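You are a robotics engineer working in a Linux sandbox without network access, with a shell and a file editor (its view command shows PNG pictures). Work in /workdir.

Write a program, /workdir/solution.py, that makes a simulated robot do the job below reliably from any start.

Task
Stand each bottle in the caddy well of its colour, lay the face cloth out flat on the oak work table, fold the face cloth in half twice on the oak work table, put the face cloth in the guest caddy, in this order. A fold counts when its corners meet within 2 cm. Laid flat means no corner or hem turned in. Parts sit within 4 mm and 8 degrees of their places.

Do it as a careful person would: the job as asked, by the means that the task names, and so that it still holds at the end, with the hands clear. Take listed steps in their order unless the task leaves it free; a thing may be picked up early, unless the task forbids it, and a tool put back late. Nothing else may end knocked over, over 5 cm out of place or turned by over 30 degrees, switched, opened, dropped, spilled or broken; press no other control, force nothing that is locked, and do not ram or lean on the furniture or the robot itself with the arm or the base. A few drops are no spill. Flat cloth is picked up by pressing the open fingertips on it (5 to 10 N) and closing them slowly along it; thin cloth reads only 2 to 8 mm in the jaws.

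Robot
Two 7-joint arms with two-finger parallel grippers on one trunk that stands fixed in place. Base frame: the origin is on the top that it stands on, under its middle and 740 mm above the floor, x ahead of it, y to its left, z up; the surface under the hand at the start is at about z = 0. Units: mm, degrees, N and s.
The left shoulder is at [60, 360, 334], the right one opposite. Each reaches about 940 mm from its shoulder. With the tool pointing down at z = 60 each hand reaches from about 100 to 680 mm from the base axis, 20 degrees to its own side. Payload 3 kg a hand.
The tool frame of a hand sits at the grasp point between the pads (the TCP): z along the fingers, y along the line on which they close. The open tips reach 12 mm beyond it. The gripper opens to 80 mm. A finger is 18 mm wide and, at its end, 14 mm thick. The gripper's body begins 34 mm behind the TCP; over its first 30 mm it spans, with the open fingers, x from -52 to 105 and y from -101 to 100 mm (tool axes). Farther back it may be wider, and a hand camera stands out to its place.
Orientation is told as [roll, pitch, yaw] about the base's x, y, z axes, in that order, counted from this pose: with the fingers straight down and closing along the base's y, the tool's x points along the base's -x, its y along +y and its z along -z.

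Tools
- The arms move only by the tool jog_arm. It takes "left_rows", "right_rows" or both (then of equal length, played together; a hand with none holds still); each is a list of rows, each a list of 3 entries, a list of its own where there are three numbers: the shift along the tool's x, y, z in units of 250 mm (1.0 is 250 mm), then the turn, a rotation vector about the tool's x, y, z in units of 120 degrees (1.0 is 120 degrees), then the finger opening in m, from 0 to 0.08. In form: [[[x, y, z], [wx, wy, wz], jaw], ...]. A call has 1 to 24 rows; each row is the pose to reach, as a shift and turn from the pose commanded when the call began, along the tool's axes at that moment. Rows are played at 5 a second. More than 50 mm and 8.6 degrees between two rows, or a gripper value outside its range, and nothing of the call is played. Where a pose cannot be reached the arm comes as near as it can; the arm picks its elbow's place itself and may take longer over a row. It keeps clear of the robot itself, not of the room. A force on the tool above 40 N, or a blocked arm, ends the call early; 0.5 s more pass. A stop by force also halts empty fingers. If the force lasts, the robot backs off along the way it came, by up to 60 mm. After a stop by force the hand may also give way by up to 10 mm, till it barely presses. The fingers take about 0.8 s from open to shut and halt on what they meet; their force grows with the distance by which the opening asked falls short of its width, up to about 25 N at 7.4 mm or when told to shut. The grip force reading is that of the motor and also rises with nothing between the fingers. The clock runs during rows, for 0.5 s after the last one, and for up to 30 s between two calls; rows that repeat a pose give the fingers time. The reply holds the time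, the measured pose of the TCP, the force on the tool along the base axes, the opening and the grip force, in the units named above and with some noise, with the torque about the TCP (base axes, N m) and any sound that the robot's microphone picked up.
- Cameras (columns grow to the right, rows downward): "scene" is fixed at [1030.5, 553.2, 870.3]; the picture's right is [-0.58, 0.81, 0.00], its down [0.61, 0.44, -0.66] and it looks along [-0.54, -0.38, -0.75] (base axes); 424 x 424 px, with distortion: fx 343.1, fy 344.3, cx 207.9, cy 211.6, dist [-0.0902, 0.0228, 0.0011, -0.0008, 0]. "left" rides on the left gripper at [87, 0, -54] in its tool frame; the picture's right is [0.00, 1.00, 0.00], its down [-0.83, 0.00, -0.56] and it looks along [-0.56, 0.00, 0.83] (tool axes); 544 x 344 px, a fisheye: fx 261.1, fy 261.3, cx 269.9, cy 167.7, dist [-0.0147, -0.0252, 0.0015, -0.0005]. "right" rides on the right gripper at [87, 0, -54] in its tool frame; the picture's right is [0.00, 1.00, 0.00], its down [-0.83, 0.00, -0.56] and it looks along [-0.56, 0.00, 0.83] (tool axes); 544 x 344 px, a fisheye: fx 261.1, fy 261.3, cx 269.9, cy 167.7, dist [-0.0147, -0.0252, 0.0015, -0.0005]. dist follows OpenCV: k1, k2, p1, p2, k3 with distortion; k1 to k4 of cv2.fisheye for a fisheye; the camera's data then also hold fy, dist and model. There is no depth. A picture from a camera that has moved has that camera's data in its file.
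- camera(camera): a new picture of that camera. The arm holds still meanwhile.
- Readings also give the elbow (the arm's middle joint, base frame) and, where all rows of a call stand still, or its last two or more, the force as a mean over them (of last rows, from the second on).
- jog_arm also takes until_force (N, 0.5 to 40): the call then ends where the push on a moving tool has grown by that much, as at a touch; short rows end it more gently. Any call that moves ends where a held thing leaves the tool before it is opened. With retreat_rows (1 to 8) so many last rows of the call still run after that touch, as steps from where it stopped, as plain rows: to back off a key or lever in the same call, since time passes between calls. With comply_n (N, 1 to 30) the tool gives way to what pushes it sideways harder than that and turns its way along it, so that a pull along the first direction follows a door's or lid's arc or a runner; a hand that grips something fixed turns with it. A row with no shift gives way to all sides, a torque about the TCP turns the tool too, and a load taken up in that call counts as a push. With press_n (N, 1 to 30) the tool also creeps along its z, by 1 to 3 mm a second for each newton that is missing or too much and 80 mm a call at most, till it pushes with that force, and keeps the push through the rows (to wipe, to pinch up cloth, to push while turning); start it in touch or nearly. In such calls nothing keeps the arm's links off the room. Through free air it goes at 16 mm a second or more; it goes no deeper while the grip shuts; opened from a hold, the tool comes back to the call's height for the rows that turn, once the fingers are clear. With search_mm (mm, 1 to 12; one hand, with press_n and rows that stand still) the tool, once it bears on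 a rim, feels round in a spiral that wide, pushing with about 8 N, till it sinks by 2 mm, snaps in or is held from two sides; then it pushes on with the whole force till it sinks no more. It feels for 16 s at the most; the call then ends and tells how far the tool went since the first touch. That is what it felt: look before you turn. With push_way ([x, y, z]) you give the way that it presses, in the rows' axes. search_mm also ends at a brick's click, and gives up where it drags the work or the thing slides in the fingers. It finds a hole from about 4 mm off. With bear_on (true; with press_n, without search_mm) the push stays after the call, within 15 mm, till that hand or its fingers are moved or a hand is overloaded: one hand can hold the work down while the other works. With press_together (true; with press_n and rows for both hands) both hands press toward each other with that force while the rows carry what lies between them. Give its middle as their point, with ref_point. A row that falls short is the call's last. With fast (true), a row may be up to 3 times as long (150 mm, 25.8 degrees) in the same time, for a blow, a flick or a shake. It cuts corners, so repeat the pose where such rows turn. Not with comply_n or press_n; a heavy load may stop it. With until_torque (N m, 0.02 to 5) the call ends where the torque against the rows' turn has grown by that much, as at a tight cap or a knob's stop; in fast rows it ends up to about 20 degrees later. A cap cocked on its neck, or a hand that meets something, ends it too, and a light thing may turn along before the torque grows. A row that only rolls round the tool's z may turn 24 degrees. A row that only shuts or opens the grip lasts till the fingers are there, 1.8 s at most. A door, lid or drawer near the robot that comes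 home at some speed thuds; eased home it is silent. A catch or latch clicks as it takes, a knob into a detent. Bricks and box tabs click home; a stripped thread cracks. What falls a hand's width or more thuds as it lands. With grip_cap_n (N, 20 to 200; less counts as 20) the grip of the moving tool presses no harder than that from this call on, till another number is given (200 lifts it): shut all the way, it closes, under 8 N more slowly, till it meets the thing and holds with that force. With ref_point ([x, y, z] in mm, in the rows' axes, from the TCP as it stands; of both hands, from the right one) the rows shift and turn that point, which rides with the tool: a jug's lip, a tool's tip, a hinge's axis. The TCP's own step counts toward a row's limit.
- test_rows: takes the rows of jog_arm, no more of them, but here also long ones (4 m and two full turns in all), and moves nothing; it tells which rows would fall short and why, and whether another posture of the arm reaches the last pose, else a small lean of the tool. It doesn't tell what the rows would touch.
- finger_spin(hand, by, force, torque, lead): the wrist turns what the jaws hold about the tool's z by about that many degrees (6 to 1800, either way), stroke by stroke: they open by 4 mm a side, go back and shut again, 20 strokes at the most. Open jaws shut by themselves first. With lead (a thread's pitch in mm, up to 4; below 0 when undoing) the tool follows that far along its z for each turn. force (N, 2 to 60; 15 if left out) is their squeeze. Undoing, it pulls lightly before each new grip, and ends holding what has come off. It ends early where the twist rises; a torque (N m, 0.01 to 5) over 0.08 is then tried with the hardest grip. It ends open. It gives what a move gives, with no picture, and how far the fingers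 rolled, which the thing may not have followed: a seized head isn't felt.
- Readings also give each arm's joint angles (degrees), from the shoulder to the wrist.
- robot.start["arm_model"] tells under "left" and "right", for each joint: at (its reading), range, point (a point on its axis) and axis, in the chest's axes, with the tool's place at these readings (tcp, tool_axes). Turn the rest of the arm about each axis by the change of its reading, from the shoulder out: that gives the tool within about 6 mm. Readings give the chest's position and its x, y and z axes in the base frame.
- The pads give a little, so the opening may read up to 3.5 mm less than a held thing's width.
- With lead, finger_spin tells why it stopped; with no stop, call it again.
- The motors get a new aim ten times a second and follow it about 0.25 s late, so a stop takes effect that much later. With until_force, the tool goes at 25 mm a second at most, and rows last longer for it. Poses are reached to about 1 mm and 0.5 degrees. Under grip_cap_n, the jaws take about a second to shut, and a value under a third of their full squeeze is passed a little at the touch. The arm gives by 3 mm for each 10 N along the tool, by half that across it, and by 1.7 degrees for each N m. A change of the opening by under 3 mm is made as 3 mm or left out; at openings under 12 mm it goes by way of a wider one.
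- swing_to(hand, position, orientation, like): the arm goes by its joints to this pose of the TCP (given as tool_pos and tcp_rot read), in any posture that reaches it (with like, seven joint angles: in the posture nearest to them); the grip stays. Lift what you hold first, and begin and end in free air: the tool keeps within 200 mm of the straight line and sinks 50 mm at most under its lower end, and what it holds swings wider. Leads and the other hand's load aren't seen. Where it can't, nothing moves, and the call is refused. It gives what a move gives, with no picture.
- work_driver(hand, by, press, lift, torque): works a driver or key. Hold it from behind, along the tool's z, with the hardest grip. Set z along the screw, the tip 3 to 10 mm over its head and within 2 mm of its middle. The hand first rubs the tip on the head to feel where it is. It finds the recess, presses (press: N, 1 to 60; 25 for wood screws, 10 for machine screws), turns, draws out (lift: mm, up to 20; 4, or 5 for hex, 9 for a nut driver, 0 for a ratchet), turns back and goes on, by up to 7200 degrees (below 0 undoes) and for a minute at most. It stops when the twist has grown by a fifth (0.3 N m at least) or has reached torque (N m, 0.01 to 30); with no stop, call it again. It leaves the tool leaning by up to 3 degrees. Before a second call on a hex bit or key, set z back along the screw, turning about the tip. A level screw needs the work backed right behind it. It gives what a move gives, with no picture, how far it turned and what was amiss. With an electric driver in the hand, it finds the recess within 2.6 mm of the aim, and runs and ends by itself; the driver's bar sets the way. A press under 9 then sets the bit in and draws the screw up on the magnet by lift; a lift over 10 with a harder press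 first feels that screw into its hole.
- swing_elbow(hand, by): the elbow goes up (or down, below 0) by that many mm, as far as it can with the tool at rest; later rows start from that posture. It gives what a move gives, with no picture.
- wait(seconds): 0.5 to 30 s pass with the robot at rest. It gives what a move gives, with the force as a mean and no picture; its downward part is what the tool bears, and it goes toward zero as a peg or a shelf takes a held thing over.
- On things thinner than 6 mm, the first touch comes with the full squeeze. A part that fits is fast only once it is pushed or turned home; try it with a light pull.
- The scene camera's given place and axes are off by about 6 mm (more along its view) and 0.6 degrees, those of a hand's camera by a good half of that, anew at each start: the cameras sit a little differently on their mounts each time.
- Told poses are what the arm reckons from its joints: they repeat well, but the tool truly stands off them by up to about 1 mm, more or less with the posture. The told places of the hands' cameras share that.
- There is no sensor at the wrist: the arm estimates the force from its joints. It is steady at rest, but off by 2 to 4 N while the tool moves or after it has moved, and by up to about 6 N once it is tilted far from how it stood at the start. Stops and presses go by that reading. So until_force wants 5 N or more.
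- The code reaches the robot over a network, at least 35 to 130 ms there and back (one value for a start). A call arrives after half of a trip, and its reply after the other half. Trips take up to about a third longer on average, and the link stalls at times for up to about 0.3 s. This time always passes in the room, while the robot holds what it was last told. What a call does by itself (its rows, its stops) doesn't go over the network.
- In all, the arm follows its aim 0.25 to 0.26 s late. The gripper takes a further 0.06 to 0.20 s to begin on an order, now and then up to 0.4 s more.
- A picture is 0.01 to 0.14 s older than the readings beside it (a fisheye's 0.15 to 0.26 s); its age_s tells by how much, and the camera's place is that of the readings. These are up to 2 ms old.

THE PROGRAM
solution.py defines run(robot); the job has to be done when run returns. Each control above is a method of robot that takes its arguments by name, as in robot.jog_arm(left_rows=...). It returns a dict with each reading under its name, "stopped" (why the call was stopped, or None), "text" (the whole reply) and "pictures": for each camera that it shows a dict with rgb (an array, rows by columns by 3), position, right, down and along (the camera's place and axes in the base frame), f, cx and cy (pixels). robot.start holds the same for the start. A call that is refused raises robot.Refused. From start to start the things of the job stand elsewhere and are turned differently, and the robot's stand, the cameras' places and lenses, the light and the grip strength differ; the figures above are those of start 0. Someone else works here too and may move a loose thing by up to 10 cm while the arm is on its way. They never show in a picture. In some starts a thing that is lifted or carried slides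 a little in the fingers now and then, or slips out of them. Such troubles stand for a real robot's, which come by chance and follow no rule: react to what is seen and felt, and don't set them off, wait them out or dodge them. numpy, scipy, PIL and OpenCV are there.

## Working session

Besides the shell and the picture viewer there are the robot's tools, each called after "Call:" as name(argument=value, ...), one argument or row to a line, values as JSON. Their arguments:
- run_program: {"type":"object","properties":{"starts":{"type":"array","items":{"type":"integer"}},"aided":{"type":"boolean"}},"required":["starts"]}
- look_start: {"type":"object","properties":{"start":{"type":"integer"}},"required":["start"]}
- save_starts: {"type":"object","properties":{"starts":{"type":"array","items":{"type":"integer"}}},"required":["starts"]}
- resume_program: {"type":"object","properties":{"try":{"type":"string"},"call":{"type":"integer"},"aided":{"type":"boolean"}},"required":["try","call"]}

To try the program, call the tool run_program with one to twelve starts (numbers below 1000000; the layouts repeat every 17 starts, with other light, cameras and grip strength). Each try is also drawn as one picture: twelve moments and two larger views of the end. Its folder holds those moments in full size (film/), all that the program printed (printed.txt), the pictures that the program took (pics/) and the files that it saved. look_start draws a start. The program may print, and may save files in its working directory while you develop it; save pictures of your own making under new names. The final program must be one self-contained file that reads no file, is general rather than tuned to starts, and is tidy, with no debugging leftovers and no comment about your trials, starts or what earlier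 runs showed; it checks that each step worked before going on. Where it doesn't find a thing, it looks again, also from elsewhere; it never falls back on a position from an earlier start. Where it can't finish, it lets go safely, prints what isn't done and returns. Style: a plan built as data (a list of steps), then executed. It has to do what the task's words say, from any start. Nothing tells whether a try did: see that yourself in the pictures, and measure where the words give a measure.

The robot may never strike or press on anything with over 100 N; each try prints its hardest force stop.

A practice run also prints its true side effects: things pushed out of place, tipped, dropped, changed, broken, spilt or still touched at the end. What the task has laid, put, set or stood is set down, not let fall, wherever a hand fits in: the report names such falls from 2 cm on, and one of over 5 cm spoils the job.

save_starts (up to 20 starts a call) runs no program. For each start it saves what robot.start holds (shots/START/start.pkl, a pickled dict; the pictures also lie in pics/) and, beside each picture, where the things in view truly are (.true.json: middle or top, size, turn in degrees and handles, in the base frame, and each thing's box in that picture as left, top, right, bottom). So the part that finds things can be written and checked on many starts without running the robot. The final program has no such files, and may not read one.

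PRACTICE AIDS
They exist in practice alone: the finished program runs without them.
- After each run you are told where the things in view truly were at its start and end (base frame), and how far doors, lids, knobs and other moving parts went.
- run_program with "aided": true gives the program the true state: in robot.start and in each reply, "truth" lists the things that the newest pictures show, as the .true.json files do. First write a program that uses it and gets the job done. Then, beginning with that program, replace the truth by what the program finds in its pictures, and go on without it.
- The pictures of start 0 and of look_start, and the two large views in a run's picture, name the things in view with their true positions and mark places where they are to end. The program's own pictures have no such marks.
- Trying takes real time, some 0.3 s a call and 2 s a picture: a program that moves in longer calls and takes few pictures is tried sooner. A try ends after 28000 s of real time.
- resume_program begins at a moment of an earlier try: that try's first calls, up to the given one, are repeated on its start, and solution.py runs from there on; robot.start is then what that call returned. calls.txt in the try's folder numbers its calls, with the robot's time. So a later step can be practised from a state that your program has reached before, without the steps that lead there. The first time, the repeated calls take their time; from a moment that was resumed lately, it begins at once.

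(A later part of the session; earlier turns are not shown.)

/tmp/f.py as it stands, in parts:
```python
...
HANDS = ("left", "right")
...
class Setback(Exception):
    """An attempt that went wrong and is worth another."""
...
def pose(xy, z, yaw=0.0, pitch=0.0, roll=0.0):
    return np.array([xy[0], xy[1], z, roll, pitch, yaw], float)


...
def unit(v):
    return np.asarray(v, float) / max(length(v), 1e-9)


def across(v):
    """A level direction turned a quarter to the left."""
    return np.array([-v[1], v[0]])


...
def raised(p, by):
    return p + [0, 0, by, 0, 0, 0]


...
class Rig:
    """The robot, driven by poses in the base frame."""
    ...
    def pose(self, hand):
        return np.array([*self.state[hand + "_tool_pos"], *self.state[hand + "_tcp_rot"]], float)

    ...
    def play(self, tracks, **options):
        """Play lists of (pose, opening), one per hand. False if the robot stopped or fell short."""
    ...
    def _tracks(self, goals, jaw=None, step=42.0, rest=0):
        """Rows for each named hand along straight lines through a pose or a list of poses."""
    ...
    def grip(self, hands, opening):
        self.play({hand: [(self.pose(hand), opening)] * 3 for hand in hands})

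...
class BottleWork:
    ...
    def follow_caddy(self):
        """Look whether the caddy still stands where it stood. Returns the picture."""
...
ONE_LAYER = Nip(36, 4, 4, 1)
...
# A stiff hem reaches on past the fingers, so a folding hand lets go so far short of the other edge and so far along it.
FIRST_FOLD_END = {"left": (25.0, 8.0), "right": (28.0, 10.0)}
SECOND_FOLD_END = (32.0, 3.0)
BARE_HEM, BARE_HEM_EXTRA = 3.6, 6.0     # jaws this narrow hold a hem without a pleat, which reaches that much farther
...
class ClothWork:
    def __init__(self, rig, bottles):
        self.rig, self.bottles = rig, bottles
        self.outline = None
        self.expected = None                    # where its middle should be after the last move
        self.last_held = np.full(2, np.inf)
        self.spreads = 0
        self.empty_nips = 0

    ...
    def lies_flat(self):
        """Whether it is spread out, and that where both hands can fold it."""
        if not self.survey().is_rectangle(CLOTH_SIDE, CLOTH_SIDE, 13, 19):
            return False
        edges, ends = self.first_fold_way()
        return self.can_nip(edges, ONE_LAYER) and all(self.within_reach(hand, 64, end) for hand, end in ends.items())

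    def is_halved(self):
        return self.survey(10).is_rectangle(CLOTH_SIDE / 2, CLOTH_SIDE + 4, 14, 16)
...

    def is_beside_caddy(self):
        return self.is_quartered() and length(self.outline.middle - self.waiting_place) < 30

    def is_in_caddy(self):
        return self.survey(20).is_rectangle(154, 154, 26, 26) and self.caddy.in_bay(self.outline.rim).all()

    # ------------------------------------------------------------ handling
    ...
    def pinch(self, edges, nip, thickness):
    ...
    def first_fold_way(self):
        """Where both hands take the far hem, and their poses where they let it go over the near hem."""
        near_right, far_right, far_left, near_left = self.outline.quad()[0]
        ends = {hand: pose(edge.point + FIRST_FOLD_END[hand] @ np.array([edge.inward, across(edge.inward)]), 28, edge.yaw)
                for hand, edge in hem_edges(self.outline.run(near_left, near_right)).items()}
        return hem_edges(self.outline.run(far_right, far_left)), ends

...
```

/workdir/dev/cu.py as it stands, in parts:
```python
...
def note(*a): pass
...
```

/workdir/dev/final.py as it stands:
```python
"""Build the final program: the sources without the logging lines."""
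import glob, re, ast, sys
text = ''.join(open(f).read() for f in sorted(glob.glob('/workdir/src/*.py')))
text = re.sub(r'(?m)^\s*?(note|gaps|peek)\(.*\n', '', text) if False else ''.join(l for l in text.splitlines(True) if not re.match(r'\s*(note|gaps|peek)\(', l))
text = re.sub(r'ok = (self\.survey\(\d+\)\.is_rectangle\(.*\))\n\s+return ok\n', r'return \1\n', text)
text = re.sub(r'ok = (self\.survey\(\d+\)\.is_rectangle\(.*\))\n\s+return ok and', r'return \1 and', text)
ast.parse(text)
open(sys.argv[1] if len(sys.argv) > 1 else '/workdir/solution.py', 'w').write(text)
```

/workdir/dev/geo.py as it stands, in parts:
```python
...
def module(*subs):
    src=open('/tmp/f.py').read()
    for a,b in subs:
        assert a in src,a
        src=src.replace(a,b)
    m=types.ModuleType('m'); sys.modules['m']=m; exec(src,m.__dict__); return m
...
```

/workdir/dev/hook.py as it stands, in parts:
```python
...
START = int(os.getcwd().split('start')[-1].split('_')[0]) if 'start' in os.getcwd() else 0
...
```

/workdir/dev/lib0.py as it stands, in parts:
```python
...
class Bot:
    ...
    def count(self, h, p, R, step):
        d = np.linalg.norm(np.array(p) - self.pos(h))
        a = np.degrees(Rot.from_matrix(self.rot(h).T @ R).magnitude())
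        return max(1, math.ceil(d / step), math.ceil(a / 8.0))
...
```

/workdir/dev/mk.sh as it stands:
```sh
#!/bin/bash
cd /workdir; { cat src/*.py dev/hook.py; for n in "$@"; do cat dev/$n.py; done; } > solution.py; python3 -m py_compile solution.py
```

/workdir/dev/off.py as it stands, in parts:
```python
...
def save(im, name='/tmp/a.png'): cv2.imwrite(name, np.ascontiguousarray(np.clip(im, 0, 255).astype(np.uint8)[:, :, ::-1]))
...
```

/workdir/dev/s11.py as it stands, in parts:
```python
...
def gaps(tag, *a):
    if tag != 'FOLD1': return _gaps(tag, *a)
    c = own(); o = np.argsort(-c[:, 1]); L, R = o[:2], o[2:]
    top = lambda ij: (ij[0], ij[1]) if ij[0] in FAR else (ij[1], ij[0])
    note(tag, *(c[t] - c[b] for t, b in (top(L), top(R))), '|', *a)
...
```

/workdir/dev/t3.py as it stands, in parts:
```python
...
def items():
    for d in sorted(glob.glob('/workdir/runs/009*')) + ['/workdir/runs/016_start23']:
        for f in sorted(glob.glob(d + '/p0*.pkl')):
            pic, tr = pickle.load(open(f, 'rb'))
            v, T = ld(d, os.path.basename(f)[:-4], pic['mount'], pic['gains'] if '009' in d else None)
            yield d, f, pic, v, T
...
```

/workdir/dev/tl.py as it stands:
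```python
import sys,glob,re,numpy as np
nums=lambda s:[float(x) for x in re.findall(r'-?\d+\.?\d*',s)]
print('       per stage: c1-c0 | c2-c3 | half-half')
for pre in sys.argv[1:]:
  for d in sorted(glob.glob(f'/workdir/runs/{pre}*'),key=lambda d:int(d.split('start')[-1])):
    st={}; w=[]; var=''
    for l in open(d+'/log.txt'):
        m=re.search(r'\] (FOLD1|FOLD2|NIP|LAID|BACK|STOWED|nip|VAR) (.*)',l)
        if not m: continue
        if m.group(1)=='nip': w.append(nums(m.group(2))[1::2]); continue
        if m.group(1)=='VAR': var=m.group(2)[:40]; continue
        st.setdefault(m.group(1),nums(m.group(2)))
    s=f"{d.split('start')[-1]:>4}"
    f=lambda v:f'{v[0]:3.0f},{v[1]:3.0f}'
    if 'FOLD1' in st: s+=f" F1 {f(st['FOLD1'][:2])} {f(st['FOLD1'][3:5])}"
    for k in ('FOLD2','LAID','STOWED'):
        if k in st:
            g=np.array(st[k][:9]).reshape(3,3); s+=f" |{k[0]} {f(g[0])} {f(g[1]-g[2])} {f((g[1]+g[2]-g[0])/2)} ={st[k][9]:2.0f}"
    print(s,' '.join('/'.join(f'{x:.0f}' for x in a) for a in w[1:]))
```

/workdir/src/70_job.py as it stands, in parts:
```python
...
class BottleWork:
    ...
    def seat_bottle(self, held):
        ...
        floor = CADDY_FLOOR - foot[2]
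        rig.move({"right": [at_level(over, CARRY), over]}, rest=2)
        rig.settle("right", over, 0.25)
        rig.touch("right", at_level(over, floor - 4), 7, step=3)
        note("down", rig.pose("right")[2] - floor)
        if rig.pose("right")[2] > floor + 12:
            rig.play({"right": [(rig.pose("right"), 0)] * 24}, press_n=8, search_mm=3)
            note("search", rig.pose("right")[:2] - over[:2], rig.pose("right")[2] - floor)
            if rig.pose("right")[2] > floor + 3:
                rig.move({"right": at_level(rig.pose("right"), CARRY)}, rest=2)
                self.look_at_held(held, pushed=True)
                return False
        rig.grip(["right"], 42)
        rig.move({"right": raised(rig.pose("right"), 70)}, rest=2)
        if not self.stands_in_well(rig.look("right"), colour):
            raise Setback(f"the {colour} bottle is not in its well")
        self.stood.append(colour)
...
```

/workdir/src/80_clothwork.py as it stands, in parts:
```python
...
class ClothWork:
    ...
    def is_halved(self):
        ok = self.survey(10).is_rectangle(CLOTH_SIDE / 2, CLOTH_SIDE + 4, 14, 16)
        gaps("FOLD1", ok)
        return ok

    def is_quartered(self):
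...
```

```bash
cd /workdir; sed -i 's/if rig.pose("right")\[2\] > floor + 3:/if rig.pose("right")[2] > floor + 5:/' src/70_job.py; python3 dev/tl.py 034; grep -E "quad|nip|FOLD" runs/037_start308/log.txt | cut -c1-330
```

```text
       per stage: c1-c0 | c2-c3 | half-half
   6 F1  -2,  6 -12, 12 |F  -1,  6 -15,  1   8,  4 =17 |L   5,-11 -14,  3   8,-11 =25 |S   2, -9 -13,  0   4, -4 =14 3/6 8 12
   7 F1   2,  1  -2, 13 |F   0,  1  -3,  6   6,  4 = 9 |L  12, -6   1, 12   4,-11 =22 |S  10,  8   2,  9   2, -2 =13 4/4 9 11
   8 F1  -4,  1  -1,  7 |F  -4,  1  -8,  6   2,  2 =10 |L   6, -6  -7, 15   0,-12 =24 |S   2,  1  -5, 12  -0, -2 =13 3/7 9 12
   9 F1  -1,  3  -2,  9 |F  -1,  3  -1,  9   3,  7 =13 |L   4, -6   3, 15   6, -4 =16 |S   3, -1   5, 12   3,  4 =13 7/6 9 10
  10 F1   0,  0   1, 10 |F   0, -1   3, 11   2,  5 =12 |L  10,-13   9, 15   4, -8 =22 |S   6, -2   9, 14  -0, -1 =17 7/7 8 11
  11 F1  -3,  2  -2, 10 |F  -3,  3  -3, 11   3,  5 =12 |L   6, -8   6, 17   2, -6 =18 |S   4,  2   7, 15  -2,  2 =17 7/6 7 10
  12 F1   3,  5   0, 12 |F   4,  5   3,  7   2,  6 =13 |L  14, -5   9, 16   4, -8 =19 |S  10,  7  10,  6  -1,  6 =15 3/3 7 10
  13 F1   4,  7  -2, 13 |F   3,  7  -3, -1   1,  5 =10 |L  10, -2  -3,  3   0,-12 =17 |S   7,  4  -2,  3  -2, -2 = 8 3/7 8 11
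  14 F1  -3,  1  -1, 10 |F  -2,  1   1, 11   2,  5 =11 |L   4, -7   4, 16   2, -6 =17 |S   2, -1   5, 17  -0,  0 =18 8/4 8 9
  15 F1  -2,  0  -2,  9 |F  -3,  1  -2,  9   4,  9 =14 |L   4,-12   4, 16   6, -3 =18 |S   3, -5   5, 10   2,  8 =15 8/6 7 10
  16 F1   3,  7  -6, 15 |F   4,  8  -6, -3   3,  8 =16 |L  13,  4  -5,  7   0, -8 =14 |S  11, 12  -2,  5  -2, -2 =16 3/8 8 12
  17 F1   1,  1   0, 10 |F  -1,  2  -2, 10   4,  7 =13 |L  10, -7   4, 15   6, -4 =17 |S   6,  7   5, 13   2,  4 =16 8/6 7 11
[273s w684 c122 p26] quad [[421.9, -182.0], [505.1, -217.7], [479.6, 68.0], [373.8, 74.6]] [ 90.54 286.77 106.01 261.12] 58.0 cloth TRUE [[472, 73, 3], [384, 117, 5], [359, -170, 11], [467, -212, 3]] top 29.0 open 0.42
[292s w746 c128 p27] nip [(19.5, 6.2), (16.1, 2.9)] 
[314s w809 c136 p28] quad [[356.3, -162.8], [655.3, -177.4], [675.5, 120.6], [379.2, 135.0]] [299.39 298.68 296.72 298.65] 13.34 cloth TRUE [[379, 134, 3], [674, 118, 7], [655, -178, 4], [355, -164, 3]] top 11.0 open 1.0
[327s w836 c142 p29] nip [(15.0, 3.0), (16.2, 7.2)] 
[342s w871 c148 p30] quad [[345.0, -156.4], [491.7, -177.1], [525.9, 125.1], [382.6, 141.5]] [148.11 304.17 144.26 300.27] 7.83 cloth TRUE [[381, 132, 3], [381, 138, 13], [344, -151, 5], [359, -162, 3]] top 22.0 open 0.53
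[342s w871 c148 p30] FOLD1 [ 0.  6. 10.] [-15.  11.   2.] | True 
[353s w893 c153 p31] nip [(18.1, 7.4)] 
[362s w926 c158 p32] quad [[356.5, -6.0], [509.4, -16.2], [536.0, 129.5], [380.9, 150.1]] [153.25 148.03 156.45 157.96] 10.77 cloth TRUE [[381, 133, 3], [381, 139, 9], [380, 148, 13], [398, 143, 25]] top 36.0 open 0.28
[362s w926 c158 p32] FOLD2 [0. 6. 6.] [-1. 15. 10.] [17. 10. 22.] 20 | True 
[391s w997 c170 p35] quad [[262.5, -219.2], [412.9, -211.2], [425.5, -65.3], [268.7, -59.7]] [150.68 146.37 156.9  159.62] 10.43 cloth TRUE [[270, -77, 3], [270, -71, 9], [268, -62, 13], [286, -67, 24]] top 36.0 open 0.28
[391s w997 c170 p35] FOLD2 [0. 6. 6.] [-2. 15. 10.] [16. 10. 21.] 19 | True 
[402s w1034 c175 p36] nip [(25.5, 10.4)] 
[415s w1096 c182 p37] quad [[269.6, -467.8], [414.5, -449.1], [415.9, -296.7], [258.4, -311.0]] [146.06 152.39 158.09 157.2 ] 13.66 cloth TRUE [[262, -319, 8], [263, -315, 15], [259, -314, 20], [278, -315, 31]] top 43.0 open 0.26
```

```bash
cd /workdir; cat > dev/f1.py <<'E'
import sys,glob,re,numpy as np
np.set_printoptions(precision=2,suppress=True,linewidth=200)
nums=lambda s:[float(x) for x in re.findall(r'-?\d+\.?\d*',s)]
rows=[]
for pre in sys.argv[1:]:
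  for d in sorted(glob.glob(f'/workdir/runs/{pre}*'),key=lambda d:int(d.split('start')[-1])):
    quads=[]; seen=False; fin=np.nan; R=None
    for l in open(d+'/log.txt'):
        l=l.split('] ',1)[1]
        if l.startswith('quad'):
            v=nums(l); 
            if len(v)>=25: quads.append((np.array(v[:8]).reshape(4,2),np.array(v[13:25]).reshape(4,3)))
        if l.startswith('FOLD1') and not seen and len(quads)>1:
            seen=True
            (a,ta),(b,tb)=quads[-2:]
            u=(a[1]+a[2]-a[0]-a[3]); u/=np.linalg.norm(u); w=np.array([-u[1],u[0]])
            near=[np.argmin(np.linalg.norm(ta[:,:2]-a[k],axis=1)) for k in range(4)]
            gr=tb[near[1],:2]-tb[near[0],:2]; gl=tb[near[2],:2]-tb[near[3],:2]
            moved=[(tb[near[k],:2]-ta[near[k],:2])@u for k in (0,3)]
            R=[int(pre),int(d.split('start')[-1]),gr@u,(b[0]-a[0])@u,(b[1]-(a[0]+a[1])/2)@u,moved[0],gl@u,(b[3]-a[3])@u,(b[2]-(a[2]+a[3])/2)@u,moved[1],gr@w,(b[0]-a[0])@w,gl@w,(b[3]-a[3])@w]
        if l.startswith('STOWED') and np.isnan(fin): fin=nums(l)[9]
    if R: rows.append(R+[fin])
A=np.array(rows); np.save('/tmp/f1.npy',A)
print('run start | right gap, near shift, fold off, moved | left ... | right y gap, meas | left y gap, meas | final')
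for r in A: print(f'{r[0]:3.0f} {r[1]:4.0f} |',*[f'{x:5.1f}' for x in r[2:6]],'|',*[f'{x:5.1f}' for x in r[6:10]],'|',*[f'{x:5.1f}' for x in r[10:]])
for name,y,X in (('right',A[:,2],A[:,3:5]),('left',A[:,6],A[:,7:9])):
    X=np.c_[X,np.ones(len(X))]; c=np.linalg.lstsq(X,y,rcond=None)[0]; print(name,c,'sd',y.std(),'res',(X@c-y).std())
E
python3 dev/f1.py 032 033 034 036 037
```

```text
run start | right gap, near shift, fold off, moved | left ... | right y gap, meas | left y gap, meas | final
 32    0 |  -1.3   2.9  -7.0   4.0 |   0.9   2.6  -1.9   1.0 |  12.0   1.6   3.0   7.2  15.0
 32    1 |   3.7   7.9   4.0   8.1 |   8.9  -3.5  -2.8  -2.9 |  19.1  -1.4   5.2   5.5  24.0
 32    2 |  -3.5   6.9  -0.0  11.0 |   2.8   4.3   0.6   5.0 |  11.9   1.0   5.1  10.0  11.0
 32    3 |  -0.8  -1.8  -2.9   3.0 |   2.6  -0.1  -2.1   0.0 |  12.0   2.4   6.2  11.4  17.0
 32    4 |  -9.7  -4.5 -10.1   6.0 |   3.7   2.9   0.6   2.0 |  14.5   2.3   6.2   8.3  24.0
 32    5 |   2.6   1.1  -0.9   3.0 |   3.8   2.7   0.0   1.0 |  10.1   2.3   4.2   7.4  27.0
 32    6 |   2.6   2.9   1.5   4.1 |   3.9  -0.9  -3.2   0.0 |  13.1  -0.2   4.1   7.0  18.0
 32    7 |   7.2   5.5   0.0   5.0 |   4.0   5.0  -0.0   4.9 |  15.4   0.9   0.2   5.7  25.0
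 32    8 |  -7.3  -2.5  -6.6   5.9 |   4.9   1.7   0.5   3.0 |   7.7   5.4   2.2   6.0  13.0
 32    9 |   0.7   0.5  -1.0   3.0 |   4.9   0.9  -1.6   1.0 |  12.0   1.0   5.1  10.7  21.0
 32   10 | -11.6  -6.1 -12.4   5.9 |   1.8  -0.7  -3.3  -2.0 |  13.5   4.6   5.1   9.4  18.0
 32   11 |   0.8   1.1  -0.1   3.0 |   0.9   1.0  -3.5  -1.0 |  10.0   2.4   5.0   9.8  21.0
 33    0 |  -3.4  -3.4  -2.7   3.0 |  -2.2  -0.3  -2.0   3.0 |   9.9   1.7   3.9   5.4   nan
 33    1 |  -5.2  -2.0  -1.9   4.0 |  -5.0  -3.1  -3.6   3.0 |   7.8   2.7  -0.1   4.4   nan
 33    2 |  -5.0  -5.2  -2.2   4.0 |  -1.0  -3.0  -6.7  -3.0 |   8.0   1.7   3.0   3.3   nan
 33    3 |  -0.2  -4.3  -6.4  -0.0 |   0.9  -2.0  -6.5  -2.0 |  10.0   4.0   5.0   9.8   nan
 33    4 |  -5.2  -4.2  -5.1   4.0 |  -2.1   0.1  -0.0   4.0 |   9.9   3.0   5.0   9.8   nan
 33    5 |  -2.4  -1.3 -13.5   0.9 |  -4.1  -0.5  -2.5   3.0 |   8.9   3.8   1.8   7.6   nan
 34    6 | -12.3  -8.1 -12.7   3.0 |  -2.1   2.8  -1.4   3.0 |  11.7   2.8   6.0   8.8  14.0
 34    7 |  -2.5  -2.2  -3.1   4.0 |   2.0   2.1  -4.1   1.9 |  12.9   1.1   1.1   8.7  13.0
 34    8 |  -1.3  -0.8 -13.3   3.0 |  -4.0   0.8  -2.5   5.0 |   7.0   3.5   0.8   5.6  13.0
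 34    9 |  -2.1  -4.0  -3.6   1.0 |  -1.0  -9.9 -13.8 -10.0 |   9.0   2.7   3.0   7.9  13.0
 34   10 |   0.5   0.9  -4.1   1.0 |   0.0  -4.6  -6.8  -5.0 |  10.0   3.9   0.0   4.7  17.0
 34   11 |  -2.3  -1.7  -1.8   5.0 |  -3.1  -2.0  -5.2  -0.0 |   9.9   1.2   1.9   6.5  17.0
 34   12 |  -0.6   7.2   3.2   8.0 |   2.8  -0.8  -4.4  -0.9 |  12.0   1.1   5.1   8.1  15.0
 34   13 |  -2.5  -1.0  -3.3   3.0 |   3.7  -0.1  -2.1  -0.0 |  12.9   2.8   7.2  10.9   8.0
 34   14 |  -1.3  -0.7  -1.0   4.0 |  -3.0   0.6  -2.8   1.9 |  10.0   0.4   0.9   5.2  18.0
 34   15 |  -2.2  -4.0  -3.9   3.0 |  -2.0  -2.2  -4.3  -1.0 |   9.0   2.2  -0.0   4.6  15.0
 34   16 |  -6.2  -4.4  -7.4   3.0 |   2.9   0.8  -1.6   2.0 |  14.9   1.4   7.0  11.8  16.0
 34   17 |  -0.3  -2.6  -0.2   4.0 |   1.0  -0.0  -3.4  -1.1 |  10.0   0.9   1.0   6.2  16.0
 36    0 |  -7.8  -7.6  -3.8   3.9 |   5.2  -1.7  -2.3  -1.0 |  15.1  -3.2   9.9  13.1   nan
 36    1 |  -6.5  -6.4  -4.2   4.0 |  -1.1  -2.5  -5.1  -2.0 |   9.7   2.2   2.9   9.5   nan
 36    2 |  -8.5  -8.1  -4.5   4.9 |  -0.8  -4.0  -4.5   0.0 |  12.3  -1.2   5.0   8.7   nan
 36    3 |  -5.7  -4.8  -3.2   3.9 |  -1.9  -3.1  -6.7  -0.9 |  14.1  -3.8   3.0   9.0   nan
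 36    4 |  -4.4  -3.0  -1.4   6.1 |  -0.1  -2.1  -4.5  -2.0 |   9.8   1.1   3.0   7.1   nan
 36    5 |  -4.7  -6.4  -3.0   1.0 |  -1.7  -6.7  -7.2   0.0 |  10.2   1.4   8.1   9.1   nan
 36    6 |  -6.6  -4.8  -3.0   4.9 |  -1.9  -6.7  -7.6  -1.0 |  12.2  -2.4   4.1   8.1   nan
 36    7 |  -2.2  -0.9  -1.6   5.0 |  -2.0  -0.8  -4.8  -0.0 |   8.9   1.7   0.9   4.8   nan
 36    8 |  -8.4  -9.1  -6.8   2.9 |  -1.7  -4.1  -5.4   0.1 |  16.3  -3.0   8.1  11.0   nan
 37  300 |  -4.0  -0.4  -0.6   6.0 |  -2.0   1.0  -0.2   5.0 |  11.0   2.9   5.0  12.1  13.0
 37  301 |  -4.4  -4.5  -2.5   4.0 |  -1.2   0.3  -3.9   1.0 |   9.8   1.1   6.0   9.3  16.0
 37  303 |  -2.6  -0.8  -0.7   4.1 |  -2.1  -1.1  -4.7  -0.1 |  10.9  -0.2   1.9   7.5  17.0
 37  304 |  -3.9  -2.4  -4.4   2.9 |   0.7   3.3  -1.1   3.1 |  14.8   2.3   6.0  10.3  10.0
 37  305 |  -2.5  -6.3  -4.3   0.9 |   0.8  -4.1  -6.2  -4.1 |   9.9   2.1   4.0  10.8  15.0
 37  306 |  -4.6  -5.2  -5.1   3.0 |  -0.2   2.0  -0.7   5.0 |  14.8   2.1   5.0  10.7  11.0
 37  307 |  -6.6  -6.5  -4.9   3.0 |   0.8  -0.8  -2.7   1.9 |  12.7   3.0   5.0  11.2  13.0
 37  308 | -15.5 -11.6 -13.7   3.9 |  -0.3   3.1  -1.3   2.1 |  10.3   5.8   6.0   6.7  19.0
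 37  309 |  -3.3  -4.2  -2.7   3.0 |  -0.1  -0.9  -5.8  -3.0 |  10.9   2.2   4.0  11.2  16.0
 37  310 |  -4.4  -2.6  -0.5   6.0 |   4.8   0.6  -0.0   0.0 |  10.8   1.3   6.2  10.8  16.0
 37  311 |  -3.4  -1.5  -2.6   1.9 |  -2.1   0.4  -2.4   2.0 |  11.9   2.9   2.9   7.2  15.0
right [ 0.62  0.27 -1.02] sd 4.040625117169282 res 2.3705270686176667
left [-0.14  0.51  2.02] sd 2.8810706586585115 res 2.6841586494472747
```

```bash
cd /workdir; grep -l "left the tool" runs/*/log.txt | tr '\n' ' '; echo; grep -h "SETBACK" runs/0[2-3]*/log.txt | sed -E 's/^\[[^]]*\] //; s/ [0-9] of 5//; s/TRUE.*//' | sort | uniq -c | sort -rn; ls runs | sed 's/_start/ /' | awk '{print $2}' | sort -n | uniq | tr '\n' ' '; ls dev
```

```text
runs/011_start68/log.txt runs/011_start85/log.txt runs/012_start17/log.txt runs/012_start68/log.txt runs/013_start0/log.txt runs/018_start20/log.txt runs/020_start20/log.txt runs/020_start21/log.txt runs/020_start22/log.txt runs/021_start204/log.txt runs/021_start205/log.txt runs/021_start206/log.txt runs/021_start207/log.txt runs/021_start209/log.txt runs/023_start11/log.txt runs/023_start7/log.txt runs/025_start34/log.txt runs/037_start302/log.txt 
     14 SETBACK the fingers closed on nothing 
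      6 SETBACK stand bottle in its well it slipped out of the fingers 
      4 SETBACK stand bottle in its well a hand was stopped on its way 
      2 SETBACK stand bottle in its well the blue bottle is hard to make out 
      2 SETBACK it slipped out of the fingers 
      1 SETBACK stand bottle in its well the blue bottle is out of reach 
      1 SETBACK stand bottle in its well the blue bottle is not in its well 
0 1 2 3 4 5 6 7 8 9 10 11 12 13 14 15 16 17 18 19 20 21 22 23 24 25 26 27 28 29 30 31 32 33 34 35 51 68 85 103 104 105 204 205 206 207 208 209 300 301 302 303 304 305 306 307 308 309 310 311 base.py
c1.py
c2.py
c3.py
c4.py
c5.py
c6.py
cad.py
cam0.py
cl.py
core0.py
cu.py
cv1.py
devlog.py
e1.py
e2.py
e3.py
e4.py
ext.py
f1.py
final.py
geo.py
hook.py
hv.py
l1.py
lg.sh
lib0.py
m1.py
mk.sh
moved.py
multi.py
none.py
off.py
rg.py
rg2.py
s1.py
s10.py
s11.py
s2.py
s3.py
s4.py
s5.py
s6.py
s7.py
s8.py
s9.py
sheet.py
st.py
t1.py
t2.py
t3.py
t4.py
t5.py
t6.py
t7.py
t8.py
tk.py
tl.py
ts.py
tt.py
```

```bash
cd /workdir; cat > dev/edit.py <<'E'
def edit(path,*pairs):
    s=open('/workdir/'+path).read()
    for a,b in pairs:
        assert s.count(a)==1,(s.count(a),a)
        s=s.replace(a,b)
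    open('/workdir/'+path,'w').write(s)
E
python3 - <<'E'
import sys; sys.path.insert(0,'dev')
from edit import edit
edit('src/80_clothwork.py',
('{"left": (25.0, 8.0), "right": (28.0, 10.0)}','{"left": (25.0, 9.0), "right": (29.0, 11.0)}'),
('SECOND_FOLD_END = (32.0, 3.0)','SECOND_FOLD_END = (34.0, 3.0)'),
("""        self.last_held = np.full(2, np.inf)
""","""        self.near_hem = None                    # the corners that the first fold was laid onto
        self.last_held = np.full(2, np.inf)
"""),
("""        gaps("FOLD1", ok)
        return ok
""","""        gaps("FOLD1", ok, self.overhang())
        return ok and self.overhang() < 9

    def overhang(self):
        \"\"\"How far a corner of the folded cloth juts out beyond where the near hem lay.\"\"\"
        right, left = self.near_hem
        return ((self.outline.quad()[0][[0, 3]] - self.near_hem) @ across(unit(left - right))).max()
"""),
("""        edges, ends = self.first_fold_way()
        self.pinch(edges, ONE_LAYER, 8)
""","""        edges, ends = self.first_fold_way()
        self.near_hem = self.outline.quad()[0][[0, 3]]
        self.pinch(edges, ONE_LAYER, 8)
"""),
("""    def is_beside_caddy(self):
""","""    def is_beside_caddy(self):
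        self.bottles.follow_caddy()
"""),
("""    def is_in_caddy(self):
""","""    def is_in_caddy(self):
        self.bottles.follow_caddy()
"""))
E
cat > dev/d1.py <<'E'
# drops the cloth once, to try the recovery
_move = Rig.move
import inspect
_FAULT = [('lay_out', 2, HANDS, 1.0), ('lay_out', 2, ('left',), 0.9), ('fold_once', 1, ('right',), 0.45), ('fold_again', 1, ('right',), 0.55),
          ('stow', 1, ('right',), 0.6), ('caddy', 0, (), 0)][START % 6]
_seen = [0]
def _move2(self, goals, jaw=None, step=42.0, rest=0, **options):
    where, nth, hands, share = _FAULT
    if inspect.stack()[1].function == where:
        _seen[0] += 1
        if _seen[0] == nth:
            tracks = self._tracks(goals, jaw, step, 0)
            self.play({h: t[:max(1, int(share * len(t)))] for h, t in tracks.items()})
            self.play({h: [(self.pose(h), 40)] * 4 + [(raised(self.pose(h), 40), 40)] + [(raised(self.pose(h), 80), 40)] * 2 for h in hands})
            self.grip(hands, 0)
            note('FAULT', _FAULT, 'cloth')
            raise Setback("it slipped out of the fingers")
    return _move(self, goals, jaw, step, rest, **options)
Rig.move = _move2
_in = ClothWork.is_in_caddy
def _in2(self):
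    ok = _in(self)
    if _FAULT[0] == 'caddy' and not _seen[0]:
        _seen[0] = 1; note('FAULT', _FAULT)
        q = ClothWork.is_quartered; n = [0]
        def q2(self):
            n[0] += 1
            return q(self) and n[0] > 2
        ClothWork.is_quartered = q2
        return False
    return ok
ClothWork.is_in_caddy = _in2
E
dev/mk.sh d1; python3 dev/final.py /tmp/f.py; python3 - <<'E'
import sys; sys.path.insert(0,'/workdir/dev')
from geo import *
m=module()
class C(m.ClothWork):
    pass
c=C(None,None); c.near_hem=np.array([[356,-163.],[379,135]])
class O: 
    def quad(s): return np.array([[345.0, -156.4], [491.7, -177.1], [525.9, 125.1], [382.6, 141.5]]),0
c.outline=O(); print(c.overhang())
E
```

```text
11.475267987274147
```

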